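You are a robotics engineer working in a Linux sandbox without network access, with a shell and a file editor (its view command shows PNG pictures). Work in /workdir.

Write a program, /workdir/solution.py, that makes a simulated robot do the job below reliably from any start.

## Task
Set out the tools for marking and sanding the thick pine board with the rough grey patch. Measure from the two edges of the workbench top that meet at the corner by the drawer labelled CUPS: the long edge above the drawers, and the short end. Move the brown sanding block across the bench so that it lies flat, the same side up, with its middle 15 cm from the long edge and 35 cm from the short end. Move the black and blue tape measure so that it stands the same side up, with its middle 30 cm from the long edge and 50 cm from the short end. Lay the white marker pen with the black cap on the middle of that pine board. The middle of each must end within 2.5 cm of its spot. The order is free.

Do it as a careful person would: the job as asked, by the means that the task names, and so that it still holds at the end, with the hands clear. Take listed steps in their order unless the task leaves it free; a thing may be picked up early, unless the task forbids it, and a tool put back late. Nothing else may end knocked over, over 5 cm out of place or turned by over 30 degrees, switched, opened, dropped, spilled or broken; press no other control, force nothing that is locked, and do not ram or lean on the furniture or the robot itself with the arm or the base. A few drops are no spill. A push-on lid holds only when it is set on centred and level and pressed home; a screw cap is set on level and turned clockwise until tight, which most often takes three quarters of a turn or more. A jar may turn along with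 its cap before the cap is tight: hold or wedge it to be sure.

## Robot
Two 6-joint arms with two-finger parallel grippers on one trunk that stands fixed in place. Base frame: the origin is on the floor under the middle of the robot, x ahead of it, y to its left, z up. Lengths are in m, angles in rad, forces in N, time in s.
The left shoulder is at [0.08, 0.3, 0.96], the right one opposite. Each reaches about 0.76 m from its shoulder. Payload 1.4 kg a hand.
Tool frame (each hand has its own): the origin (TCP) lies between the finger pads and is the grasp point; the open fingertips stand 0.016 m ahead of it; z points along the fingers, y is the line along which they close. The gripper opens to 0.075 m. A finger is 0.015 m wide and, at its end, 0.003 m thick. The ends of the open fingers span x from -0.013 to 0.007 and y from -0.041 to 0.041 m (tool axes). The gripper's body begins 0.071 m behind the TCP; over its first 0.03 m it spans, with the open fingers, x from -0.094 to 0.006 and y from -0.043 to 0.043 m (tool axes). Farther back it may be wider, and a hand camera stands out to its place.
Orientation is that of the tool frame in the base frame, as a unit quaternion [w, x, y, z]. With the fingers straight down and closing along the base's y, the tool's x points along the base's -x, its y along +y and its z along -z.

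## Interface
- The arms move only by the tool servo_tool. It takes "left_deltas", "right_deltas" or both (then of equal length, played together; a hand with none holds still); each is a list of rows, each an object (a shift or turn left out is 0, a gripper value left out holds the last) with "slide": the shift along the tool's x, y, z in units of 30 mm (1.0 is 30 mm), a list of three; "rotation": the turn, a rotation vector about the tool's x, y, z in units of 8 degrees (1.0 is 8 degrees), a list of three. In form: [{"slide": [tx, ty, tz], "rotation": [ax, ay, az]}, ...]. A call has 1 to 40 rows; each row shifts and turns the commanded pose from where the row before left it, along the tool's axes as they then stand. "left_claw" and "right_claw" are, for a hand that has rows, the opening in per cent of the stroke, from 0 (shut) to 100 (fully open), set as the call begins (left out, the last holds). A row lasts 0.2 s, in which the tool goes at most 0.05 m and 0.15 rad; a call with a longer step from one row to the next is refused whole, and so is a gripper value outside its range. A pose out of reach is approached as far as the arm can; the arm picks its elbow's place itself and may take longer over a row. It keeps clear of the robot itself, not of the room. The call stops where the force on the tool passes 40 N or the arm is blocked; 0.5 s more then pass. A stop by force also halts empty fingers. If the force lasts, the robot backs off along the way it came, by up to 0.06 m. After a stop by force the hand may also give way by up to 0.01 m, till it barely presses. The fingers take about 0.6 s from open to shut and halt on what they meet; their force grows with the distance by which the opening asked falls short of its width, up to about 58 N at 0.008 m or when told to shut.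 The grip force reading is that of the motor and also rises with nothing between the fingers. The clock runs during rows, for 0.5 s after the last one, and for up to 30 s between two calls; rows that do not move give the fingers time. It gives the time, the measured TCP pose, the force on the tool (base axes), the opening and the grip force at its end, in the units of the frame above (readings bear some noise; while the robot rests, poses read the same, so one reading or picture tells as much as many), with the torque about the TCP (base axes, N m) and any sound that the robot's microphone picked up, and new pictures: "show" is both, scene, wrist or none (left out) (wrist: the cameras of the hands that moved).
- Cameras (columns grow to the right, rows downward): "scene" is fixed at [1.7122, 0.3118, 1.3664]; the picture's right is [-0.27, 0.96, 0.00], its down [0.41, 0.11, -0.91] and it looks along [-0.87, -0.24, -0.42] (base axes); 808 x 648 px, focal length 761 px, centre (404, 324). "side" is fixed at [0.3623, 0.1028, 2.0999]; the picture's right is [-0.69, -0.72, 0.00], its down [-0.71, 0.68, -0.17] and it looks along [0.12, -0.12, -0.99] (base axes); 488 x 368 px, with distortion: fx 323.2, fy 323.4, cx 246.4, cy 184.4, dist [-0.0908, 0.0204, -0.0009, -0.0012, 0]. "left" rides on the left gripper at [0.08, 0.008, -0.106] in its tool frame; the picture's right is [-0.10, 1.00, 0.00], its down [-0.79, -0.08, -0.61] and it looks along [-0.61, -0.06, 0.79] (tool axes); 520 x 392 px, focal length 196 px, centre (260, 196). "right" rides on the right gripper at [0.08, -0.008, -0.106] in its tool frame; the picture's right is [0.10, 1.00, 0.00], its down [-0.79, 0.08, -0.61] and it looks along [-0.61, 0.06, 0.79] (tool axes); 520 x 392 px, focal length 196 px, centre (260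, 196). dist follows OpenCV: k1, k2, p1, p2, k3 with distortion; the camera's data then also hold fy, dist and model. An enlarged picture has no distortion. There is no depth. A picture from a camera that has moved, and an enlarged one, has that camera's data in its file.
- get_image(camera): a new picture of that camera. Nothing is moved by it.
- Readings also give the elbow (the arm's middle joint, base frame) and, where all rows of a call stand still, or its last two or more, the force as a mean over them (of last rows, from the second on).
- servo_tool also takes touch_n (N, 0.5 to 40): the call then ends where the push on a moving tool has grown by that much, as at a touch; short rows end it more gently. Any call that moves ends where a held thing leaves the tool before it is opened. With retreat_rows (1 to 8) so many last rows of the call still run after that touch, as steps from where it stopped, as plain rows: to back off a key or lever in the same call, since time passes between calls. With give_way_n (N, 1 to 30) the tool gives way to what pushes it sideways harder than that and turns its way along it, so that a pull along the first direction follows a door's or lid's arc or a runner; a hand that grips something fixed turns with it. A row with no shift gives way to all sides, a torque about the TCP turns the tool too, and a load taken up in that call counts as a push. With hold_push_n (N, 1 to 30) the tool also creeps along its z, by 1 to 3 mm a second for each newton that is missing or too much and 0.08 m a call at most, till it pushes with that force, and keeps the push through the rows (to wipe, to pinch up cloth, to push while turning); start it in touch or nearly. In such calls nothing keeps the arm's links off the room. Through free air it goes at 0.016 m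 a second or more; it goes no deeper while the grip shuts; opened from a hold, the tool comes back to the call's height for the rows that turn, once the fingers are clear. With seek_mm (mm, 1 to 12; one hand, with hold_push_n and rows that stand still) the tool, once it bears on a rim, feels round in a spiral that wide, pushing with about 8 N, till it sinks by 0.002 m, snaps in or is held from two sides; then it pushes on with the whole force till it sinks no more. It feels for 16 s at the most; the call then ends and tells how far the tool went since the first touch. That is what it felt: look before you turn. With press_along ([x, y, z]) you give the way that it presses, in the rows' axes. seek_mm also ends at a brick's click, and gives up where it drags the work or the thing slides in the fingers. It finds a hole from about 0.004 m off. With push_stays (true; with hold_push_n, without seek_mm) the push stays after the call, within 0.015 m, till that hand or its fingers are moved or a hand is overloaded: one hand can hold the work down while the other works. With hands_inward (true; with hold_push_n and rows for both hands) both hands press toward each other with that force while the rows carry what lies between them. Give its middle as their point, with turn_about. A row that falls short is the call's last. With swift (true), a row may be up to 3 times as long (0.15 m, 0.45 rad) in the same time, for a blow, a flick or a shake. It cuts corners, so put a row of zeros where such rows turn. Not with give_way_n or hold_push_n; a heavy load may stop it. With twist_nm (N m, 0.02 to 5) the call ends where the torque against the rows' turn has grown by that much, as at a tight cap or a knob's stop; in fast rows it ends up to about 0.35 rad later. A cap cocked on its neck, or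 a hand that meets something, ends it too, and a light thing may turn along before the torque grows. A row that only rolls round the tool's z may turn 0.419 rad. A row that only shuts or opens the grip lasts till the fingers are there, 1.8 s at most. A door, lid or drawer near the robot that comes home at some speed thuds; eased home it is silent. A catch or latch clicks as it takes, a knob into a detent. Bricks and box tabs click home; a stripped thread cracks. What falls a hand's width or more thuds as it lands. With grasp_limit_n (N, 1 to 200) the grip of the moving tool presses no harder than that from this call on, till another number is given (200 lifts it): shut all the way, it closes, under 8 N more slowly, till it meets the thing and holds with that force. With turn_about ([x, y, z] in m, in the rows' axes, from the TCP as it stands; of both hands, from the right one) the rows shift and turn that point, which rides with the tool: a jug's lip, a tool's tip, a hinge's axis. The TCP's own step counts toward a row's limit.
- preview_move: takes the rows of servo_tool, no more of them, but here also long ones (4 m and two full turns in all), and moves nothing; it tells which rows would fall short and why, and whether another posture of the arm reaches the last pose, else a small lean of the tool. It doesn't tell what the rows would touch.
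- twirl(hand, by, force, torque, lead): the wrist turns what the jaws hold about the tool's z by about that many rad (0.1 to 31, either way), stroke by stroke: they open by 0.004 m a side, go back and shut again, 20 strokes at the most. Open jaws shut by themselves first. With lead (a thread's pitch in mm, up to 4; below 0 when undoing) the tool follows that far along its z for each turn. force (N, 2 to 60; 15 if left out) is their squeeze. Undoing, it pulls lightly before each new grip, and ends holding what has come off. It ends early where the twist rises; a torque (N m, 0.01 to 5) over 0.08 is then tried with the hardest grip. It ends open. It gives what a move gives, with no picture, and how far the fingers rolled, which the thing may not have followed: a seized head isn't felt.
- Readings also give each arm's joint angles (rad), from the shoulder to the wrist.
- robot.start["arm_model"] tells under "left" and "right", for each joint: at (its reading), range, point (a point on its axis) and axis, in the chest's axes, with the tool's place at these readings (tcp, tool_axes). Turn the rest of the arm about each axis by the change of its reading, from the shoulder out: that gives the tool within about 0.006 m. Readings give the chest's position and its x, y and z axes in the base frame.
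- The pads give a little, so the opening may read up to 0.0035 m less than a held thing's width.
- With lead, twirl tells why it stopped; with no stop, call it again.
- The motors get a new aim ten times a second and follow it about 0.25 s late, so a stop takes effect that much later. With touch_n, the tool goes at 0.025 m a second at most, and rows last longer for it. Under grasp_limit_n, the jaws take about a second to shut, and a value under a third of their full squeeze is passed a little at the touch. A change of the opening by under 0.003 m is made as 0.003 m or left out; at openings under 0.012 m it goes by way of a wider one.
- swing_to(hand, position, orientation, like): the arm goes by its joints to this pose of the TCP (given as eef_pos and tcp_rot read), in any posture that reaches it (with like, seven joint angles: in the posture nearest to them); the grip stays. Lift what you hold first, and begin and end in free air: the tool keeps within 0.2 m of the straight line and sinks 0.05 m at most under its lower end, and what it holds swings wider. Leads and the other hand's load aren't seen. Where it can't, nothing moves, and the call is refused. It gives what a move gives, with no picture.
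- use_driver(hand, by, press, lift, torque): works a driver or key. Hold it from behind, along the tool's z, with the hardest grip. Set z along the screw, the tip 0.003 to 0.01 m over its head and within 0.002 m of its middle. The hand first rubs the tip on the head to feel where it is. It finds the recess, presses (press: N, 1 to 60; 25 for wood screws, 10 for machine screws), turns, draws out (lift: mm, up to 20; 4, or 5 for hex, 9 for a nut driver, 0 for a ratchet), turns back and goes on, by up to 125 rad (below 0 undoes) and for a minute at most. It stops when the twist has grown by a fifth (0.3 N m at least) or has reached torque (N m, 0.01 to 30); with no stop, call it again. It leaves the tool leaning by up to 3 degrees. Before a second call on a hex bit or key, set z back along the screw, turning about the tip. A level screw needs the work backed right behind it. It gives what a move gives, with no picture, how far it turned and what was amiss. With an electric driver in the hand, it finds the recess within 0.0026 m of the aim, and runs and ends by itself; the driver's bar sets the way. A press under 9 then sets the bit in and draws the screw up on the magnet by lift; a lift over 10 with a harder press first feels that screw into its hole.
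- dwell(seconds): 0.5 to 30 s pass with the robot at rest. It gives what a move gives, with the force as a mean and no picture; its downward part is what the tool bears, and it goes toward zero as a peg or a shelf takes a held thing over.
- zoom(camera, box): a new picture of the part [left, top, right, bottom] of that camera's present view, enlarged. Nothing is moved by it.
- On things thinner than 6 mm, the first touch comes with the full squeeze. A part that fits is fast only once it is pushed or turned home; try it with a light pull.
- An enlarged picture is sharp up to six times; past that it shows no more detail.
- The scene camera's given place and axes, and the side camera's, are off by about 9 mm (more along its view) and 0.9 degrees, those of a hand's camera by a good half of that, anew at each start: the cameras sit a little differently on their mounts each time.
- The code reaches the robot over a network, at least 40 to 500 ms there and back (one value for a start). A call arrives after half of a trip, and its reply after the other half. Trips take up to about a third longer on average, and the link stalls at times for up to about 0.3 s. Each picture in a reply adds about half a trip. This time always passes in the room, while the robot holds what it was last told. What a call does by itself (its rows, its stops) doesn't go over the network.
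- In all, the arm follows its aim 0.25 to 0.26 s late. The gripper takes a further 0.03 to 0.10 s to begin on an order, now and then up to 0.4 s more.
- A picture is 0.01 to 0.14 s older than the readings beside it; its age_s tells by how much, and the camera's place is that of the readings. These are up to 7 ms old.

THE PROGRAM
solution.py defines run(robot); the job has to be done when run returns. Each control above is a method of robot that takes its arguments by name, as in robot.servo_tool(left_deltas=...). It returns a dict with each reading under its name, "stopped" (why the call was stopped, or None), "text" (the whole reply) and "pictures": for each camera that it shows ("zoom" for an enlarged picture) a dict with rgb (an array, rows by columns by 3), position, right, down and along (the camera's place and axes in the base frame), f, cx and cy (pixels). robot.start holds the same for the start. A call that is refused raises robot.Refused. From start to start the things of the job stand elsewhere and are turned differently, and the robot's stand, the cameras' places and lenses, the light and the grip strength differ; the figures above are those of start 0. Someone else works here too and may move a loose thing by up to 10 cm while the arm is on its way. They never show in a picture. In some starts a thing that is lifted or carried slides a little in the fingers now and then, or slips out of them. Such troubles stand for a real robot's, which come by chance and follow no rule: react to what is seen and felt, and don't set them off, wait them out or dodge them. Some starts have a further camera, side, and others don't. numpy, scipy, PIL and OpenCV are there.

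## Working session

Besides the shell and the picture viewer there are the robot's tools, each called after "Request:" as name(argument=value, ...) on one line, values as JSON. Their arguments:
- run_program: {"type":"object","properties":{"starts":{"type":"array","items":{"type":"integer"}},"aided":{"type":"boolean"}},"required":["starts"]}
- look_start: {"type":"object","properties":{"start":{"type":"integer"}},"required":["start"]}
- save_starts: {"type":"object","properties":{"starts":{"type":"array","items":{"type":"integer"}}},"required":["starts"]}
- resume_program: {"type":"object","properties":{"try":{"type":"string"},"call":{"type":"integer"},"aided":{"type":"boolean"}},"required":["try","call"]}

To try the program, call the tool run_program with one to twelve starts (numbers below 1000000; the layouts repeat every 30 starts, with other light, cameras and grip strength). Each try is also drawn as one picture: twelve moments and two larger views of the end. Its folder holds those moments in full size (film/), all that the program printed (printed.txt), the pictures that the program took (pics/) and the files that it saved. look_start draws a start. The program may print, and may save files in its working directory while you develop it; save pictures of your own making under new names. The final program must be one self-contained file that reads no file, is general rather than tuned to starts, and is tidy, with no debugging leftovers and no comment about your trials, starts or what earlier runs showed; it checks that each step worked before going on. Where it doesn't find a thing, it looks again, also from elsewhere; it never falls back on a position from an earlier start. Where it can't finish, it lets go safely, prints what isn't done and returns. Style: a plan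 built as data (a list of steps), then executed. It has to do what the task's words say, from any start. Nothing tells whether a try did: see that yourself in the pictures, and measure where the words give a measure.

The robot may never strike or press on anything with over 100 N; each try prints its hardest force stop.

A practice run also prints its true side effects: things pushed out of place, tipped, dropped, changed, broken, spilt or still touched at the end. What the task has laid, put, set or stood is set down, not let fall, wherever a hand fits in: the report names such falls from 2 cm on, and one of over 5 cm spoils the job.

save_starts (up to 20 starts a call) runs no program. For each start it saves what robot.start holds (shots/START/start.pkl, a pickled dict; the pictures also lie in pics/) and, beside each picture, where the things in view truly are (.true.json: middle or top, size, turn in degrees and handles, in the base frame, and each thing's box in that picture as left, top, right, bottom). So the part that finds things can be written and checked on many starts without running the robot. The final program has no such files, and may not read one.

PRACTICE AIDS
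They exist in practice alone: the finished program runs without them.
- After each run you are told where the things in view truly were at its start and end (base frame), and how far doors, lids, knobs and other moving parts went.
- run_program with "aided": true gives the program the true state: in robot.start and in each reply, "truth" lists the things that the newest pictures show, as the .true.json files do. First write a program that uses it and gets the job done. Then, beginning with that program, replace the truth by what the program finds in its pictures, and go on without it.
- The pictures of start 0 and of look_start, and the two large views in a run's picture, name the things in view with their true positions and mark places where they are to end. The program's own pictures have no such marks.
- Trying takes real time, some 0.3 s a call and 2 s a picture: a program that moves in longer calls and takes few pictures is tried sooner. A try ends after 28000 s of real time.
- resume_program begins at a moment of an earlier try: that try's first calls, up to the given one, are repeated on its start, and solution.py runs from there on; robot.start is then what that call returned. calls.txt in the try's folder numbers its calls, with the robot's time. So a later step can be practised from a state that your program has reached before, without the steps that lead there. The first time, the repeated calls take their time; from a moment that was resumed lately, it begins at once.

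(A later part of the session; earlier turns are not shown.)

```bash
cd /workdir/dev; ls; ls src; wc -l src/*.py; cat src/*.py devtail.py > ../solution.py; python -c "import ast;ast.parse(open('../solution.py').read())"; cat src/*.py | head -420
```

```text
D.pkl
F.pkl
R.pkl
common.py
devtail.py
ds
e1.out
e1.py
e2.py
e3.py
e4.py
e5.py
e6.py
ed.py
exp1.py
exp2.py
exp3.py
f1.py
force.py
kin.py
lib.py
mk.py
mot.py
res.py
rp.py
src
src_run011
stub.py
sv
t1.py
t10.py
t2.py
t3.py
t4.py
t5.py
t6.py
t7.py
t8.py
t9.py
tp.py
tr.py
v1.py
v10.py
v11.py
v12.py
v2.py
v3.py
v4.py
v5.py
v6.py
v7.py
v8.py
v9.py
vis.py
10_kin.py
15_hand.py
18_things.py
20_cal.py
30_arm.py
40_see.py
50_plan.py
60_job.py
  118 src/10_kin.py
   26 src/15_hand.py
   63 src/18_things.py
  261 src/20_cal.py
  122 src/30_arm.py
  317 src/40_see.py
  239 src/50_plan.py
  252 src/60_job.py
 1398 total
"""Set out the sanding block, the tape measure and the marker pen on the workbench.

The hands' cameras look over the bench from several places. The grid of dog holes in its top tells
where the cameras and the fingers truly are; the pictures then give the corner to measure from, the
things of the job and the clutter. From these a plan is built, a list of steps, and carried out.
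Every step is checked. After a failed check, and at the end, the bench is looked over anew, and
what is not in its place is planned again.
"""
import itertools
from dataclasses import dataclass, replace

import cv2
import numpy as np
from scipy import ndimage
from scipy.spatial.transform import Rotation

# ----------------------------------------------------------------------------------------------
# The arms. Joints are counted alike for both: swivel, shoulder, elbow, pitch, yaw, roll.
# ----------------------------------------------------------------------------------------------
HANDS = ("left", "right")
OTHER = {"left": "right", "right": "left"}
SIDE = {"left": 1.0, "right": -1.0}
ARM_BASE = {hand: np.array([0.06, 0.3 * SIDE[hand], 0.96]) for hand in HANDS}
SHOULDER, UPPER_ARM, FOREARM, FOREARM_BEND, WRIST = 0.02, 0.264, 0.25224, 0.24017, 0.074
WRIST_TO_TCP = np.array([0.044, 0.0, 0.1663])
JOINT_MIN = np.array([-2.58, -1.535, 0.035, -1.535, -1.535, -2.059])
JOINT_MAX = np.array([2.58, 2.059, 3.054, 1.535, 1.535, 2.059])
FINGERS_DOWN = np.diag([-1.0, 1.0, -1.0])
STROKE = 0.075
UP = np.array([0.0, 0.0, 1.0])


def turn(axis, angle):
    """Rotation matrices about x, y or z (axis 0, 1 or 2) for an angle or an array of angles."""
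    angle = np.asarray(angle, float)
    i, j = (axis + 1) % 3, (axis + 2) % 3
    matrix = np.zeros(angle.shape + (3, 3))
    matrix[..., axis, axis] = 1.0
    matrix[..., i, i] = matrix[..., j, j] = np.cos(angle)
    matrix[..., j, i] = np.sin(angle)
    matrix[..., i, j] = -np.sin(angle)
    return matrix


def small_turn(vector):
    """Rotation matrices for rotation vectors."""
    return Rotation.from_rotvec(vector.reshape(-1, 3)).as_matrix().reshape(vector.shape + (3,))


def apply(matrix, vector):
    return np.einsum("...ij,...j->...i", matrix, vector)


def transposed(matrix):
    return np.swapaxes(matrix, -1, -2)


def wrap(angle, period=2 * np.pi):
    return (angle + period / 2) % period - period / 2


def tool_axes(heading, lean, roll=0.0):
    """Fingers down, leaning by `lean` toward `heading`, then rolled about their own line."""
    return turn(2, heading) @ turn(1, -np.asarray(lean)) @ turn(2, roll) @ FINGERS_DOWN


def forward(q):
    """Place and axes of the tool, from the arm's base."""
    upper, fore, wrist = np.moveaxis(np.cumsum(q[..., 1:4], -1), -1, 0)
    fore = fore - FOREARM_BEND
    out = SHOULDER + UPPER_ARM * np.sin(upper) + FOREARM * np.sin(fore) + WRIST * np.sin(wrist)
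    up = UPPER_ARM * np.cos(upper) + FOREARM * np.cos(fore) + WRIST * np.cos(wrist)
    axes = turn(2, q[..., 0]) @ turn(1, wrist - np.pi) @ turn(0, q[..., 4]) @ turn(2, q[..., 5])
    axes = axes @ FINGERS_DOWN
    centre = np.stack([out * np.cos(q[..., 0]), out * np.sin(q[..., 0]), up], -1)
    return centre + axes @ WRIST_TO_TCP, axes


def inverse(place, axes):
    """Joint angles for a tool pose, and how far (m) the arm could still stretch there."""
    centre = place - axes @ WRIST_TO_TCP
    swivel = np.arctan2(centre[..., 1], centre[..., 0])
    local = turn(2, -swivel) @ axes @ FINGERS_DOWN
    wrist = np.pi + np.arctan2(local[..., 0, 2], local[..., 2, 2])
    out = np.hypot(centre[..., 0], centre[..., 1]) - SHOULDER - WRIST * np.sin(wrist)
    up = centre[..., 2] - WRIST * np.cos(wrist)
    span = np.hypot(out, up)
    bend = np.arccos(np.clip((span**2 - UPPER_ARM**2 - FOREARM**2) / (2 * UPPER_ARM * FOREARM), -1, 1))
    upper = np.arctan2(out, up) - np.arctan2(FOREARM * np.sin(bend), UPPER_ARM + FOREARM * np.cos(bend))
    elbow = bend + FOREARM_BEND
    q = np.stack([swivel, upper, elbow, wrist - upper - elbow,
                  np.arcsin(np.clip(-local[..., 1, 2], -1, 1)),
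                  np.arctan2(local[..., 1, 0], local[..., 1, 1])], -1)
    return q, UPPER_ARM + FOREARM - span


def gravity_load(q):
    """Relative torque of the arm's weight on each joint."""
    upper, fore, wrist = np.moveaxis(np.cumsum(q[..., 1:4], -1), -1, 0)
    pitch = np.sin(wrist) * np.cos(q[..., 4])
    elbow = np.sin(fore - FOREARM_BEND) + 0.25 * pitch
    none = np.zeros_like(pitch)
    return np.stack([none, np.sin(upper) + 0.7 * elbow, elbow, pitch,
                     np.sin(q[..., 4]) * np.cos(wrist), none], -1)


def read_joints(reply, hand):
    """The six joint angles in a reply, counted as above."""
    a, side = reply[hand + "_joint angles"], SIDE[hand]
    return np.array([-side * a[0], a[1], a[3], a[4], side * (a[5] - np.pi / 2), side * a[6]])


def straight(start, end, step=0.01, angle=0.05):
    """Poses along the straight way between two tool poses, both included."""
    spin = Rotation.from_matrix(start[1].T @ end[1]).as_rotvec()
    count = max(np.linalg.norm(end[0] - start[0]) / step, np.linalg.norm(spin) / angle, 1)
    share = np.linspace(0, 1, int(np.ceil(count)) + 1)[:, None]
    return start[0] + share * (end[0] - start[0]), start[1] @ small_turn(share * spin)


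def box_corners(low, high):
    return np.array(list(itertools.product(*zip(low, high))), float)


def hand_parts(opening):
    """The corners of the two fingers, the gripper's body and its motor, in the tool frame."""
    finger = np.vstack([box_corners((-0.012, 0, 0.016), (0.006, 0.003, 0.016))[::2],
                        [[0.006, 0, -0.071], [0.004, 0.028, -0.071], [0.004, 0.028, -0.06],
                         [-0.094, 0, -0.06], [-0.094, 0.02, -0.06], [-0.094, 0.02, -0.071]]])
    finger = finger + [0, opening / 2, 0]
    return [finger * [1, -1, 1], finger,
            box_corners((-0.094, -0.043, -0.101), (0.006, 0.043, -0.06)),
            box_corners((-0.074, -0.025, -0.14), (-0.014, 0.025, -0.1))]


def hand_points(opening, camera_mount):
    """Points all over the hand and its camera, in the tool frame."""
    place, axes = camera_mount
    camera = place + box_corners((-0.011, -0.011, -0.024), (0.011, 0.011, 0.0)) @ axes.T
    share = np.linspace(0, 1, 7)[:, None]
    points = np.vstack([a + share * (b - a) for part in hand_parts(opening)
                        for a, b in itertools.combinations(part, 2)])
    points = points[np.unique(np.round(points / 0.015), axis=0, return_index=True)[1]]
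    return np.vstack([points, *hand_parts(opening), camera])


# ----------------------------------------------------------------------------------------------
# The things of the job. A thing's pose is x, y, z of the middle of its foot, and its yaw.
# ----------------------------------------------------------------------------------------------
@dataclass(frozen=True, eq=False)
class Kind:
    name: str
    size: tuple
    parts: tuple              # the look and the corners of each convex part
    seen_at: float            # the height at which it is searched for
    tip_heights: tuple = ()   # where the fingertips may take it, above its foot; the best first
    grip_offsets: tuple = ()  # how far before its middle they may take it
    twists: tuple = (0,)      # degrees by which the closing fingers may turn it
    tilts: tuple = (0,)       # degrees by which its far end may stand up as it is set down
    shortfalls: tuple = (0,)  # how far short of its spot it may be set down, at the end of the arm's reach

    @property
    def box(self):
        return slab(*self.size)

    @property
    def shape(self):
        return np.vstack([corners for _, corners in self.parts])

    def footprint(self, step=0.01):
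        along, across = (np.linspace(-side / 2, side / 2, int(side / step) + 2) for side in self.size[:2])
        return np.array(list(itertools.product(along, across, [0.0])))


def slab(length, width, height):
    return box_corners((-length / 2, -width / 2, 0), (length / 2, width / 2, height))


def rod(start, end, radius):
    angles = np.arange(12) * np.pi / 6
    return np.array([(x, radius * np.cos(a), radius * (1 + np.sin(a))) for x in (start, end) for a in angles])


BLOCK = Kind("sanding block", (0.11, 0.062, 0.03), (("cork", slab(0.11, 0.062, 0.03)),), 0.028,
             tip_heights=(0.006, 0.012, 0.017), grip_offsets=(0, 0.012, 0.024, 0.036))
TAPE = Kind("tape measure", (0.072, 0.032, 0.067),
            (("dark", np.vstack([slab(0.07, 0.032, 0.03), rod(-0.018, 0.018, 0.0335)[:, [1, 0, 2]]])),), 0.04,
            tip_heights=(0.022, 0.03), grip_offsets=(0, 0.008), twists=(0, -8, 8, -16, 16, -24, 24, -32, 32))
MARKER = Kind("marker pen", (0.135, 0.02, 0.018),
              (("white", rod(-0.0675, 0.02, 0.0085)), ("dark", rod(0.02, 0.0675, 0.009))), 0.01,
              tip_heights=(0.0,), grip_offsets=(0, 0.012, 0.024, 0.036, 0.046, 0.056), twists=(0, -10, 10),
              tilts=(0, 4, 8, 12), shortfalls=(0, 0.011))
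BOARD = Kind("pine board", (0.2, 0.14, 0.019), (("pine", slab(0.2, 0.14, 0.0) + 0.019 * UP),), 0.019)
MOVED = (TAPE, BLOCK, MARKER)


def only(things, *kinds):
    return {kind: value for kind, value in things.items() if kind in kinds}


def without(things, *kinds):
    return {kind: value for kind, value in things.items() if kind not in kinds}


def posed(pose, points):
    """Points of a thing's frame in the bench frame, for one pose or many."""
    return pose[..., None, :3] + points @ transposed(turn(2, pose[..., 3]))


# ----------------------------------------------------------------------------------------------
# Pictures and calibration. Everything is reckoned in the bench frame: its origin is one of the
# dog holes in the top, x runs away from the long edge, y toward the CUPS end and z up.
# ----------------------------------------------------------------------------------------------
BENCH_HEIGHT = 0.9
HOLE_PITCH = 0.1524
OPEN_FINGERTIPS = np.array([[0.003, -0.039, 0.015], [0.003, 0.039, 0.015]])


@dataclass(eq=False)
class Shot:
    """A picture from a hand's camera. Calibration.register adds the camera's pose and its blind spot."""
    hand: str
    rgb: np.ndarray
    f: float
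    centre: np.ndarray
    joints: np.ndarray
    opening: float
    place: np.ndarray = None
    axes: np.ndarray = None
    hidden: np.ndarray = None

    def pixels(self, points):
        return self.project((points - self.place) @ self.axes)

    def project(self, local):
        return local[..., :2] / np.maximum(local[..., 2:], 1e-3) * self.f + self.centre

    def rays(self, pixels):
        flat = (pixels - self.centre) / self.f
        return np.concatenate([flat, np.ones(flat.shape[:-1] + (1,))], -1)

    def sample(self, image, points):
        """An image's values at a table of points, and whether each is in view."""
        pixels = np.clip(self.pixels(points), -9, 9999).astype(np.float32)
        seen = cv2.remap(np.uint8(~self.hidden), pixels, None, cv2.INTER_NEAREST) > 0
        return cv2.remap(image, pixels, None, cv2.INTER_LINEAR, borderMode=cv2.BORDER_REPLICATE), seen

    def on_bench(self, pixels):
        return meet_bench(self.place, self.rays(pixels) @ self.axes.T)


def grid(xs, ys):
    return np.stack(np.meshgrid(xs, ys, [0.0], indexing="ij"), -1)[:, :, 0]


def meet_bench(place, rays):
    return (place - rays * place[..., 2:] / np.minimum(rays[..., 2:], -1e-3))[..., :2]


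def find_holes(shot):
    """Pixels of the dark spots of a dog hole's size that wood surrounds on all sides."""
    cell = 0.0025
    reach = min(4.5 * shot.place[2], 0.8)
    offsets = np.arange(-reach, reach, cell)
    points = grid(shot.place[0] + offsets, shot.place[1] + offsets)
    top, seen = shot.sample(cv2.GaussianBlur(shot.rgb, (0, 0), 0.6).astype(np.float32), points)
    away = np.linalg.norm(points - shot.place, axis=-1)
    seen &= (shot.place[2] > 0.2 * away) & (away**2 < 0.012 * shot.f * shot.place[2])
    top = cv2.GaussianBlur(top * seen[..., None], (0, 0), 0.003 / cell)
    red = top[..., 0] + 3
    angles = np.arange(12) * np.pi / 6
    shifts = np.round(0.02 / cell * np.c_[np.cos(angles), np.sin(angles)]).astype(int)
    rim = np.array([np.roll(red, shift, (0, 1)) for shift in shifts])
    rim_blue = np.mean([np.roll(top[..., 2], shift, (0, 1)) for shift in shifts], 0)
    core = cv2.GaussianBlur(red, (0, 0), 0.003 / cell)
    hole = (core < 0.84 * rim.min(0)) & (rim.min(0) > 0.72 * rim.mean(0)) & (rim_blue < 0.9 * rim.mean(0))
    hole &= (core == cv2.erode(core, np.ones((7, 7)))) & (top[..., 2] > 0.5 * top[..., 0])
    holes = []
    for i, j in np.argwhere(hole[8:-8, 8:-8]) + 8:
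        window = np.s_[i - 7:i + 8, j - 7:j + 8]
        depth = rim[:, i, j].mean() - core[i, j]
        weight = np.clip((rim[:, i, j].mean() - red[window]) / depth - 0.35, 0, 0.35)
        holes.append(np.tensordot(weight, points[window], 2) / weight.sum())
    return shot.pixels(np.reshape(holes, (-1, 3)))


class Calibration:
    """A Kalman filter over the robot's stand and the errors of its joints and camera mounts.

    It is fed with the dog holes and the fingers that the pictures show, and tells where a tool
    or a camera truly is in the bench frame.
    """

    def __init__(self, start):
        degree = np.pi / 180
        priors = {"stand": ([0, 0, -BENCH_HEIGHT, 0], [0.03, 0.03, 0.004, 3 * degree])}
        self.mounts = {}  # the pose of each camera in its tool frame, as given
        for hand in HANDS:
            picture = start["pictures"][hand]
            axes = np.array([picture["right"], picture["down"], picture["along"]]).T
            tcp, tool = forward(read_joints(start, hand))
            self.mounts[hand] = (tool.T @ (np.array(picture["position"]) - ARM_BASE[hand] - tcp),
                                 tool.T @ Rotation.from_matrix(axes).as_matrix())
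            priors[hand, "mount"] = np.zeros(6), [0.004, 0.004, 0.012] + [0.5 * degree] * 3
            priors[hand, "base"] = np.zeros(5), [0.015, 0.008, 0.008, 0.4 * degree, 0.7 * degree]
            priors[hand, "zero"] = np.zeros(6), np.array([0.8, 1, 1.5, 3, 3, 3]) * degree
            priors[hand, "sag"] = (np.array([0, 0.4, 0.7, 0.5, 0.3, 0]) * degree,
                                   np.array([0.01, 0.5, 0.9, 0.8, 0.6, 0.01]) * degree)
            priors[hand, "play"] = np.zeros(6), np.array([0.12, 0.12, 0.12, 0.25, 0.25, 0.25]) * degree
        ends = np.cumsum([len(mean) for mean, _ in priors.values()])
        self.at = {key: slice(end - len(priors[key][0]), end) for key, end in zip(priors, ends)}
        self.state = np.concatenate([mean for mean, _ in priors.values()])
        self.prior_spread = np.concatenate([spread for _, spread in priors.values()])
        self.covariance = np.diag(self.prior_spread**2)
        self.last_joints = {}
        self.anchored = False
        self.random = np.random.default_rng(0)

    def _base(self, hand, state):
        stand, error = state[..., self.at["stand"]], state[..., self.at[hand, "base"]]
        axes = turn(2, stand[..., 3])
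        return (stand[..., :3] + apply(axes, ARM_BASE[hand] + error[..., :3]),
                axes @ turn(0, error[..., 3]) @ turn(1, error[..., 4]))

    def _joint_error(self, hand, q, state):
        zero, play, sag = (state[..., self.at[hand, part]] for part in ("zero", "play", "sag"))
        return zero + play + sag * gravity_load(q)

    def _mount(self, hand, state):
        error = state[..., self.at[hand, "mount"]]
        place, axes = self.mounts[hand]
        return place + apply(axes, error[..., :3]), small_turn(error[..., 3:]) @ axes

    def base(self, hand):
        return self._base(hand, self.state)[0]

    def tool(self, hand, q, state=None):
        """The true pose of the tool at joint readings q."""
        state = self.state if state is None else state
        base, base_axes = self._base(hand, state)
        place, axes = forward(q + self._joint_error(hand, q, state))
        return base + apply(base_axes, place), base_axes @ axes

    def joints(self, hand, place, axes):
        """The joint readings that give a true pose, and the reach (m) left in hand there."""
        base, base_axes = self._base(hand, self.state)
        true, stretch = inverse((place - base) @ base_axes, base_axes.T @ axes)
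        q = true - self._joint_error(hand, true, self.state)
        bend = np.maximum(q[..., 2] - FOREARM_BEND, 0)
        stretch = np.minimum(stretch, (UPPER_ARM + FOREARM) * (1 - np.cos(bend / 2)))
        swing = np.minimum(q - JOINT_MIN, JOINT_MAX - q).min(-1)
        return q, np.minimum(stretch, 0.12 * swing)

    def camera(self, shot, state=None):
        """The true pose of the camera that took a shot."""
        state = self.state if state is None else state
        tcp, tool = self.tool(shot.hand, shot.joints, state)
        place, axes = self._mount(shot.hand, state)
        return tcp + apply(tool, place), tool @ axes

    def _update(self, predict, seen, noise, guess):
        """Iterated, outlier-proof update. Gives the state, its covariance, the misfits and a cost."""
        state, step = guess, 1e-5
        for _ in range(5):
            trials = predict(np.vstack([state, state + step * np.eye(len(state))]))
            slope = (trials[1:] - trials[0]).reshape(len(state), -1).T / step
            misfit = seen - trials[0]
            spread = np.repeat(noise**2 + np.sum(misfit**2, -1) / 8, 2)
            total = slope @ self.covariance @ slope.T + np.diag(spread)
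            gain = np.linalg.solve(total, slope @ self.covariance).T
            state = self.state + gain @ (misfit.ravel() + slope @ (state - self.state))
        change = state - self.state
        return (state, self.covariance - gain @ total @ gain.T,
                np.linalg.norm(seen - predict(state[None])[0], axis=-1),
                change @ np.linalg.solve(self.covariance, change))

    def _loosen(self, hand, q):
        """What is known of the play in the joints fades as the arm moves on."""
        keep = np.exp(-np.linalg.norm(q - self.last_joints.get(hand, q)) / 0.6)
        self.last_joints[hand] = q
        play = self.at[hand, "play"]
        self.state[play] *= keep
        self.covariance[play] *= keep
        self.covariance[:, play] *= keep
        self.covariance[play, play] += np.diag((1 - keep**2) * self.prior_spread[play]**2)

    def _hidden(self, shot):
        """The pixels in which a hand's camera sees its own gripper."""
        place, axes = self._mount(shot.hand, self.state)
        mask = np.zeros(shot.rgb.shape[:2], np.uint8)
        for part in hand_parts(shot.opening):
            cv2.fillConvexPoly(mask, cv2.convexHull(np.int32(shot.project((part - place) @ axes).round())), 1)
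        return cv2.dilate(mask, np.ones((5, 5))) > 0

    def register(self, shot):
        """Learn from the holes in a picture and set its pose. Gives the number of holes that fit."""
        self._loosen(shot.hand, shot.joints)
        shot.hidden = self._hidden(shot)
        shot.place, shot.axes = self.camera(shot)
        holes = find_holes(shot)
        if len(holes) < (2 if self.anchored else 6):
            return 0
        draws = self.random.normal(size=(3000, len(self.state))) @ np.linalg.cholesky(self.covariance).T
        trials = self.state + np.vstack([0 * draws[0], draws])

        def spots(states):
            place, axes = self.camera(shot, states)
            return meet_bench(place[..., None, :], shot.rays(holes) @ transposed(axes))

        found = spots(trials)
        if not self.anchored:
            phase = np.angle(np.exp(2j * np.pi * found / HOLE_PITCH).sum(1)) * HOLE_PITCH / (2 * np.pi)
            trials[:, :2] -= phase
            found -= phase[:, None]
        scores = np.exp(-np.sum(wrap(found, HOLE_PITCH)**2, -1) / (2 * 0.015**2)).sum(1)
        results = []
        for guess in trials[np.argsort(-scores)[:4]]:
            if not self.anchored:
                self.state[:2] = guess[:2]
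            for tolerance in (0.03, 0.012):
```

```bash
cd /workdir/dev; cat src/*.py | sed -n 420,910p
```

```text
            for tolerance in (0.03, 0.012):
                found = spots(guess)
                near = np.linalg.norm(wrap(found, HOLE_PITCH), axis=-1) < tolerance
                if near.sum() < 2:
                    break
                grid = np.c_[np.round(found[near] / HOLE_PITCH) * HOLE_PITCH, np.zeros(near.sum())]

                def predict(states):
                    place, axes = self.camera(shot, states)
                    return shot.project((grid - place[:, None]) @ axes)

                guess, covariance, misfit, cost = self._update(predict, holes[near], 0.6, guess)
            else:
                fitting = int(np.sum(misfit < 2.0))
                results.append((6 * fitting - cost, fitting, guess, covariance))
        merit, fitting, state, covariance = max(results, key=lambda result: result[0], default=(0, 0, 0, 0))
        if merit <= 0 or fitting < max(2 if self.anchored else 6, len(holes) / 3):
            return 0
        self.state, self.covariance, self.anchored = state, covariance, True
        shot.place, shot.axes = self.camera(shot)
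        return fitting

    def register_fingers(self, shots):
        """Learn a hand camera's mount from its open fingertips, which stay dark against the wood."""
        shot = shots[0]

        def predict(states):
            place, axes = self._mount(shot.hand, states)
            return shot.project((OPEN_FINGERTIPS - place[:, None]) @ axes)

        colours = np.array([cv2.GaussianBlur(shot.rgb, (0, 0), 0.7) for shot in shots], float)
        warmth = (colours[..., 0] - colours[..., 2]).max(0)
        expected = predict(self.state[None])[0]
        column, row = expected.mean(0).astype(int)
        wood = np.median(warmth[row - 25:row + 25, column - 35:column + 35])
        parts = ndimage.label(warmth < 0.4 * wood)[0]
        gripper = np.argwhere(parts == parts[-40, column])[:, ::-1]
        tips = []
        for tip in expected:
            near = gripper[np.linalg.norm(gripper - tip, axis=1) < 40]
            if not len(near) or not parts[-40, column]:
                return False
            top = near[:, 1].min()
            tips.append([near[near[:, 1] <= top + 1, 0].mean(), top - 0.5])
        state, covariance, misfit, cost = self._update(predict, np.array(tips), 1.0, self.state)
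        if misfit.max() > 3.0 or cost > 25:
            return False
        self.state, self.covariance = state, covariance
        return True


# ----------------------------------------------------------------------------------------------
# Driving an arm.
# ----------------------------------------------------------------------------------------------
ROW_SHIFT, ROW_TURN, ROWS_A_CALL = 0.03, np.radians(8), 40
HELD_UP = 0.019  # an empty hand that trails its command by more than this has met something
# Postures of the left arm, in degrees: swivel, shoulder, elbow, the fingers' lean, yaw and roll.
PARKED = (35, 0, 80, 15, 0, 0)
VIEWS = ((-10, 29, 34, 35, -35, 100), (-35, 26, 52, 20, -30, 90),
         (-20, 26, 52, 20, 30, -90), (-30, 11, 46, 42, 30, -110))
OTHER_VIEWS = ((5, 20, 42, 35, -35, 100), (-25, 12, 48, 35, -30, 105),
               (-5, 18, 50, 28, 30, -100), (-42, 26, 40, 30, 30, -95))


def posture(hand, swivel, shoulder, elbow, lean, yaw, roll):
    side = SIDE[hand]
    return np.radians([side * swivel, shoulder, elbow, 180 - lean - shoulder - elbow, side * yaw, side * roll])


class Arm:
    """One arm with its gripper and camera, driven by where its tool truly is."""

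    def __init__(self, robot, hand, calibration):
        self.robot, self.hand, self.calibration = robot, hand, calibration
        self.reply = robot.start
        self.aim = forward(self.joints)

    @property
    def joints(self):
        return read_joints(self.reply, self.hand)

    @property
    def pose(self):
        return self.calibration.tool(self.hand, self.joints)

    @property
    def opening(self):
        return self.reply[self.hand + "_opening"]

    @property
    def trail(self):
        """How far the soft joints leave the tool behind its command."""
        return self.aim[0] - forward(self.joints)[0]

    def follow(self, places, axes, rest=1, **options):
        """Play commanded poses, one a row. Tells whether the arm got through them."""
        places, axes = np.vstack([self.aim[0], places]), np.concatenate([self.aim[1][None], axes])
        back = transposed(axes[:-1])
        slides = apply(back, np.diff(places, axis=0)) / ROW_SHIFT
        turns = Rotation.from_matrix(back @ axes[1:]).as_rotvec() / ROW_TURN
        rows = [{"slide": s.tolist(), "rotation": t.tolist()} for s, t in zip(slides, turns)]
        rows += [{"slide": [0, 0, 0]}] * rest
        for first in range(0, len(rows), ROWS_A_CALL):
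            batch = {self.hand + "_deltas": rows[first:first + ROWS_A_CALL]}
            self.reply = self.robot.servo_tool(**batch, **options)
            if self.reply["stopped"] or "out of reach" in self.reply["text"]:
                self.aim = forward(self.joints)
                return False
        self.aim = places[-1], axes[-1]
        return True

    def swing(self, q):
        """Go by the joints to the readings q."""
        start = inverse(*self.aim)[0]
        places, axes = forward(np.linspace(start, q, 60))
        shift = np.linalg.norm(np.diff(places, axis=0), axis=-1).max() / 0.035
        spin = Rotation.from_matrix(transposed(axes[:-1]) @ axes[1:]).magnitude().max() / 0.12
        return self.follow(*forward(np.linspace(start, q, int(59 * max(shift, spin)) + 2)[1:]), rest=2)

    def command(self, place, axes, trail):
        """The command, kept within the arm's range, that brings the tool to a true pose."""
        place, axes = forward(self.calibration.joints(self.hand, place, axes)[0])
        q = inverse(place + trail, axes)[0]
        return forward(np.clip(q, JOINT_MIN + 0.005, JOINT_MAX - 0.005))

    def trace(self, places, axes, step=0.01, trail=0.0):
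        """Go through true poses, `step` metres a row at most."""
        stops = [self.aim, *zip(*self.command(places, axes, trail))]
        legs = [straight(a, b, step / 4, 0.015) for a, b in zip(stops, stops[1:])]
        places, axes = (np.concatenate([leg[part][1:] for leg in legs]) for part in (0, 1))
        return self.follow(places[::-4][::-1], axes[::-4][::-1])

    def slide(self, place, axes, step=0.01, trail=None):
        return self.trace(place[None], axes[None], step, self.trail if trail is None else trail)

    def settle(self, place, axes, within=0.004):
        """Go straight to a true pose, and make up for what the joints fall short. Tells whether it was free to."""
        trail = self.trail
        for _ in range(3):
            if np.linalg.norm(self.pose[0] - place) > within:
                if not self.slide(place, axes, trail=trail) or np.linalg.norm(self.trail) > HELD_UP:
                    return False
                trail = (trail + self.trail) / 2
        return True

    def touch_down(self, place, axes, bearing=None):
        """Lower the tool to about a true pose, until it sinks no farther.

        The command is then left `bearing` above the tool, so that a load is handed over; or, with
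        none given, where the tool barely presses.
        """
        self.slide(place + 0.008 * UP, axes)
        trail, depth = self.trail, 0.002
        self.slide(place - depth * UP, axes, 0.005, trail)
        for _ in range(7):
            height, depth = self.pose[0][2], depth + 0.004
            self.slide(place - depth * UP, axes, 0.005, trail)
            if height - self.pose[0][2] < 0.0012 and height < place[2] + depth:
                break
        if bearing is not None:
            trail = np.r_[self.trail[:2], bearing]
        self.slide(np.r_[place[:2], self.pose[0][2]], axes, 0.005, trail)

    def grip(self, opening, **options):
        options[self.hand + "_claw"] = float(np.clip(100 * opening / STROKE, 0, 100))
        return self.follow(self.aim[0][None], self.aim[1][None], rest=6, **options)

    def shoot(self):
        picture = self.robot.get_image(camera=self.hand)["pictures"][self.hand]
        centre = np.array([picture["cx"], picture["cy"]]) - 0.5
        return Shot(self.hand, picture["rgb"], picture["f"], centre, self.joints, self.opening)


# ----------------------------------------------------------------------------------------------
# Seeing the bench and what is on it.
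# ----------------------------------------------------------------------------------------------
# The log odds of each look in a pixel: a constant, then the weights of the pixel's brightness,
# saturation, redness and grain, each measured against the bare wood around it.
LOOKS = {"marked wood": (0.0, 0.0, 0, 0, 0.0),
         "smooth wood": (5.3, -4.1, -11, 66, -7.3),
         "cork": (-1.0, 14.1, 1, 265, -0.1),
         "pine": (-2.1, 9.5, 5, -83, -1.3),
         "white": (-10.1, 2.7, -27, -110, 0.3),
         "dark": (-9.8, -12.9, -45, -35, 1.5)}
TOP = ((0.0, -2.0), (0.8, 0.0))           # the part of the bench top that is looked at, from the corner
WORK_AREA = ((-0.03, 0.58), (-1.2, 0.0))  # from the corner; the arms reach no farther
LEAST_MATCH, LEAST_FIT = 0.3, 0.3


@dataclass
class Terrain:
    """The height of whatever stands on the bench, on a grid."""
    origin: np.ndarray
    heights: np.ndarray
    cell = 0.005

    @classmethod
    def flat(cls, corner):
        return cls(corner + [-0.3, -1.5], np.zeros((230, 350), np.float32))

    def cells(self, points):
        index = np.rint((points[..., :2] - self.origin) / self.cell).astype(int)
        return tuple(np.clip(index[..., axis], 0, self.heights.shape[axis] - 1) for axis in (0, 1))

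    def gap(self, points):
        """How far the lowest of each set of points stands above the terrain."""
        return (points[..., 2] - self.heights[self.cells(points)]).min(-1)

    def with_things(self, things, margin):
        heights = self.heights.copy()
        for kind, pose in things.items():
            cells = self.cells(posed(pose, kind.footprint(self.cell / 2)))
            heights[cells] = np.maximum(heights[cells], pose[2] + kind.size[2])
        disc = cv2.getStructuringElement(cv2.MORPH_ELLIPSE, (2 * round(margin / self.cell) + 1,) * 2)
        return Terrain(self.origin, cv2.dilate(heights, disc))


def sharpness(shot, points):
    """How finely a picture resolves the bench at some points."""
    return shot.place[2] / np.sum((points - shot.place)**2, -1)


def outline(shot, points):
    """The pixels that a convex body covers. What lies behind the camera, or nearly, is cut off."""
    mask = np.zeros(shot.hidden.shape, np.uint8)
    local, nearest = (points - shot.place) @ shot.axes, 0.02
    ahead, behind = local[local[:, 2] > nearest], local[local[:, 2] <= nearest, None]
    if len(ahead):
        cuts = behind + (ahead - behind) * (nearest - behind[..., 2:]) / (ahead - behind)[..., 2:]
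        pixels = shot.project(np.vstack([ahead, *cuts]))
        cv2.fillConvexPoly(mask, cv2.convexHull(np.int32(16 * pixels)), 1, shift=4)
    return mask


def cover(shot, things, grow=2):
    """The pixels that some things cover."""
    mask = np.zeros(shot.hidden.shape, np.uint8)
    for kind, pose in things.items():
        mask |= outline(shot, posed(pose, kind.box))
    return cv2.dilate(mask, np.ones((2 * grow + 1,) * 2)) > 0


def find_corner(shots):
    """Where the long edge and the short end of the top meet, or None."""
    cell, middle = 0.002, np.mean([shot.place for shot in shots], 0)
    lines = middle[0] + np.arange(-0.4, 0.55, cell), middle[1] + np.arange(0.9, -0.6, -cell)
    points = grid(*lines)
    warmths = {shot: np.log(np.float32((shot.rgb[..., 0] + 6.0) / (shot.rgb[..., 2] + 6.0))) for shot in shots}
    wood, weights, steps = 0.0, 1e-9, [0.0, 0.0]
    for shot in shots:
        warmest = np.percentile([warmths[other] for other in shots if other.hand == shot.hand], 90)
        warm, seen = shot.sample(np.clip(2.5 * (warmths[shot] - warmest) + 1.6, 0, 1), points)
        weight = seen * np.minimum(sharpness(shot, points), 4)
        wood, weights = wood + weight * warm, weights + weight
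        warm[~seen] = np.nan
        for axis in (0, 1):
            steps[axis] += (weight * np.nan_to_num(np.roll(warm, -2, axis) - np.roll(warm, 2, axis))).sum(1 - axis)
    wood = wood / weights

    def edge(axis, woodiness):
        """The line, counted from outside, at which the wood begins for good, and its exact place."""
        rough = np.cumsum(woodiness - 0.45).argmin()
        step = ndimage.gaussian_filter1d(steps[axis], 1) / weights.sum(1 - axis)
        index = np.where(np.abs(np.arange(len(step)) - rough) < 0.08 / cell, step, 0).argmax()
        if not 10 < index < len(step) - 10 or step[index] < 0.15:
            return None, None
        near = slice(index - 2, index + 3)
        return index, np.average(lines[axis][near], weights=np.maximum(step[near], 0))

    front, x = edge(0, np.median(wood, axis=1))
    y = edge(1, np.percentile(wood[front:], 60, axis=0))[1]  # things may hide much of the short end
    return None if x is None or y is None else np.array([x, y])


def spread_out(image, sigma):
    height, width = image.shape[:2]
    small = cv2.resize(image, (width // 8, height // 8), interpolation=cv2.INTER_AREA)
    return cv2.resize(cv2.GaussianBlur(small, (0, 0), sigma / 8), (width, height))


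def traits_of(shot, bench):
    """Each pixel's brightness, saturation, redness and grain beside the bare wood around it."""
    red, green, blue = cv2.split(np.log(cv2.GaussianBlur(shot.rgb.astype(np.float32), (0, 0), 0.7) + 6))
    light = (red + green + blue) / 3
    grain = cv2.GaussianBlur(np.abs(light - cv2.GaussianBlur(light, (0, 0), 1.5)), (0, 0), 1.0)
    traits = np.dstack([light, (red - blue) / 2, cv2.GaussianBlur(red - 1.3 * green + 0.3 * blue, (0, 0), 1.3),
                        np.log(cv2.medianBlur(grain, 5) + 0.004)])
    wood = bench & (traits[..., 1] > 0.2)
    if wood.sum() < 500:
        return None
    traits -= np.median(traits[wood], 0)
    plain = np.float32(wood & (np.abs(traits[..., 1]) < 0.08) & (traits[..., 3] < 0.6))
    return traits - spread_out(traits * plain[..., None], 30) / (spread_out(plain, 30)[..., None] + 0.02)


class View:
    """A registered shot, with the chance of each look in each pixel that shows the bench."""

    def __init__(self, shot, corner, things):
        self.shot = shot
        rows, columns = shot.hidden.shape
        spots = shot.on_bench(grid(np.arange(rows), np.arange(columns))[..., 1::-1]) - corner
        self.on_bench = np.all((spots > TOP[0]) & (spots < TOP[1]), -1) & ~shot.hidden
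        traits = traits_of(shot, self.on_bench & ~cover(shot, things))
        if traits is None:
            traits, self.on_bench = np.zeros((rows, columns, 4), np.float32), np.zeros_like(self.on_bench)
        weights = np.float32(list(LOOKS.values()))
        odds = traits @ weights[:, 1:].T + weights[:, 0]
        odds = np.exp(odds - odds.max(-1, keepdims=True))
        self.chance = dict(zip(LOOKS, cv2.split(odds * (self.on_bench / odds.sum(-1))[..., None])))
        self.bare = self.chance["marked wood"] + self.chance["smooth wood"]
        self.blue = np.float32(traits[..., 1] < -0.45) * self.on_bench

    def likeness(self, kind):
        """From 1 where a pixel looks like a thing to -1 where it shows what the thing would lie on."""
        ground = self.bare + self.chance["pine"] if kind != BOARD else self.bare
        return sum(self.chance[look] for look, _ in kind.parts) - ground


def search(kind, views, corner, floor):
    """The poses in the work area at which the views together look most like a thing, with their match."""
    cell = floor.cell
    points = grid(*(corner[axis] + np.arange(*WORK_AREA[axis], cell) for axis in (0, 1)))
    points[..., 2] = floor.heights[floor.cells(points)] + kind.seen_at
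    maps, weights = {look: 0.0 for look, _ in kind.parts}, 0.02
    for view in views:
        weight = view.shot.sample(np.float32(view.on_bench), points)[0] * sharpness(view.shot, points)**2
        weight *= view.shot.sample(view.bare, points)[1]
        weights = weights + weight
        for look in maps:
            maps[look] = maps[look] + weight * view.shot.sample(view.chance[look], points)[0]
    maps = {look: np.float32(total / weights) for look, total in maps.items()}
    half = int((np.hypot(*kind.size[:2]) / 2 + 0.03) / cell)
    offsets = grid(*[np.arange(-half, half + 1) * cell] * 2)

    def within(local, body, margin):
        low, high = body.min(0)[:2] - margin, body.max(0)[:2] + margin
        return np.prod(np.clip(np.minimum(local - low, high - local) / cell + 0.5, 0, 1), -1)

    def mean(image, mask):
        return cv2.filter2D(image, -1, np.float32(mask / mask.sum()), borderType=cv2.BORDER_CONSTANT)

    yaws = np.radians(np.arange(0, 180 * len(kind.parts), 10))
    scores = []
    for yaw in yaws:
        local = (offsets @ turn(2, yaw))[..., :2]
        ring = within(local, kind.box, 0.028) - within(local, kind.box, 0.01)
        inside = np.prod([np.abs(mean(maps[look], within(local, body, 0))) for look, body in kind.parts], 0)
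        scores.append(inside**(1 / len(kind.parts)) - 1.5 * mean(sum(maps.values()), ring))
    turned, match = np.argmax(scores, 0), np.max(scores, 0)
    peaks = np.argwhere((match == ndimage.maximum_filter(match, 2 * half)) & (match > LEAST_MATCH))
    found = [(np.r_[points[i, j] - kind.seen_at * UP, yaws[turned[i, j]]], match[i, j]) for i, j in peaks]
    return sorted(found, key=lambda candidate: -candidate[1])[:3]


def refine(kind, pose, views, things, trust=0.0):
    """Shift a pose until the thing's outlines fit the views. Gives it and how well it fits, up to 1.

    With `trust`, the pose is drawn toward where it began.
    """
    shots, likeness, usable, shape = [], [], [], kind.shape
    for view in views:
        mask = view.on_bench & ~cover(view.shot, without(things, kind, BOARD))
        if np.any(mask & cover(view.shot, {kind: pose})):
            shots.append(view.shot)
            likeness.append(view.likeness(kind) * mask)
            usable.append(np.float32(mask))

    def covered(images, trial):
        masks = [outline(shot, posed(trial, shape)) for shot in shots]
        return sum(cv2.mean(image, mask)[0] * cv2.countNonZero(mask) for image, mask in zip(images, masks))

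    area = covered(usable, pose)
    if area < 100:
        return pose, 0.0

    def shifted(shift):
        return pose + np.r_[turn(2, pose[3])[:2, :2] @ shift[:2], 0, 2 * shift[2] / kind.size[0]]

    def merit(shift):
        return covered(likeness, shifted(shift)) / area - trust * np.sum((shift / [0.01, 0.015, 0.003])**2)

    moves = np.array([[1, 0, 0], [0, 1, 0], [0, 0, 1], [0, 1, 1], [0, 1, -1]])
    shift = np.zeros(3)
    best = merit(shift)
    for step in np.repeat([0.004, 0.002, 0.001, 0.0005], [5, 2, 2, 1]):
        for move in np.vstack([moves, -moves]) * step:
            trial = merit(shift + move)
            if trial > best:
                best, shift = trial, shift + move
    pose = shifted(shift)
    return pose, covered(likeness, pose) / max(covered(usable, pose), area / 2)


def find_clutter(views, corner, things):
    """The other things on the bench: whatever stands where no view looks through to bare wood."""
    terrain = Terrain.flat(corner)
    points = grid(*(start + terrain.cell * np.arange(count)
                    for start, count in zip(terrain.origin, terrain.heights.shape)))
    standing = np.all((points[..., :2] - corner > TOP[0]) & (points[..., :2] - corner < TOP[1]), -1)
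    standing &= terrain.with_things(things, terrain.cell).heights == 0
    evidence = [np.float32((view.on_bench & ~cover(view.shot, things)) * np.where(view.bare > 0.7, -3, 1))
                for view in views]
    levels, storey = [], 0.01
    for height in np.arange(1, 19) * storey:
        votes = sum(np.prod(view.shot.sample(image, points + height * UP), 0)
                    for view, image in zip(views, evidence))
        standing = ndimage.binary_opening(standing & (votes > (-0.5 if levels else 1.5)), np.ones((4, 4)))
        levels.append(standing)
    levels = np.array(levels)
    labels, count = ndimage.label(levels[0])
    for label in range(1, count + 1):
        # Above a thing's top its shadows in the views taper off; they are cut off there.
        columns = levels[:, labels == label]
        upright = np.sum(columns.mean(1) > 0.8)
        terrain.heights[labels == label] = storey * (columns[:upright].sum(0) + 0.5)
    return terrain


def blueness(kind, pose, views):
    """The share of a thing's pixels that are blue."""
    return np.concatenate([view.blue[cover(view.shot, {kind: pose}, 0) & view.on_bench] for view in views]).mean()


class Bench:
    """What is known of the bench: its corner, the things of the job and the clutter."""

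    def __init__(self, calibration):
        self.calibration = calibration
        self.fingers_seen = set()
        self.corner, self.things = None, {}
        self.clutter = Terrain.flat(np.array([0.0, 0.8]))

    def survey(self, shots):
        """Find everything anew in pictures from several places. Tells whether all of it was found."""
        for hand in set(HANDS) - self.fingers_seen:
            if self.calibration.register_fingers([shot for shot in shots if shot.hand == hand]):
                self.fingers_seen.add(hand)
        registered = [shot for shot in shots if self.calibration.register(shot)]
        registered += [shot for shot in shots if shot not in registered and self.calibration.register(shot)]
        self.things = {}
        if len(registered) < 3:
            return False
        corner = find_corner(registered)
        if corner is not None:
            self.corner = corner
        if self.corner is None:
            return False
        views = [View(shot, self.corner, {}) for shot in registered]
        for kind in (BOARD, *MOVED):
            self.find(kind, views)
        self.clutter = find_clutter(views, self.corner, self.things)
        return all(kind in self.things for kind in (BOARD, *MOVED))

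    def find(self, kind, views):
        """Note where a thing lies: on the bench, on the board, or across the board's edge."""
        floor = Terrain.flat(self.corner).with_things(only(self.things, BOARD), 0.0)
        best = 0.0
        for guess, match in search(kind, views, self.corner, floor):
            under = floor.heights[floor.cells(posed(guess, kind.footprint()))]
            for height in np.unique(np.linspace(under.min(), under.max(), 3)):
                pose, fit = refine(kind, np.r_[guess[:2], height, guess[3]], views, self.things)
                if fit > LEAST_FIT and match * fit > best and (kind != TAPE or blueness(kind, pose, views) > 0.03):
                    self.things[kind], best = pose, match * fit

    def view(self, shot):
        self.calibration.register(shot)
        return View(shot, self.corner, self.things)

    def gone(self, kind, view):
        """Whether a view shows that a thing is not where it is thought to be."""
        pose, fit = refine(kind, self.things[kind], [view], self.things, trust=0.01)
        return fit < 0 or np.linalg.norm((pose - self.things[kind])[:2]) > 0.022

    def check(self, kind, view):
        """A thing's pose, bettered by a close look; or None if it is not seen where it is thought to be.

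        The look is slanting and tells little of the distance, so small changes in that are ignored.
        """
        expected = self.things[kind]
        pose, fit = refine(kind, expected, [view], self.things, trust=0.01)
        sight = (expected - np.r_[view.shot.place, 0]) * [1, 1, 0, 0]
        sight /= np.linalg.norm(sight)
        farther = (pose - expected) @ sight
        pose = pose - np.clip(farther, -0.008, 0.008) * sight
        if fit < LEAST_FIT or np.linalg.norm((pose - expected)[:2]) > 0.014:
            return None
        return pose


# ----------------------------------------------------------------------------------------------
```

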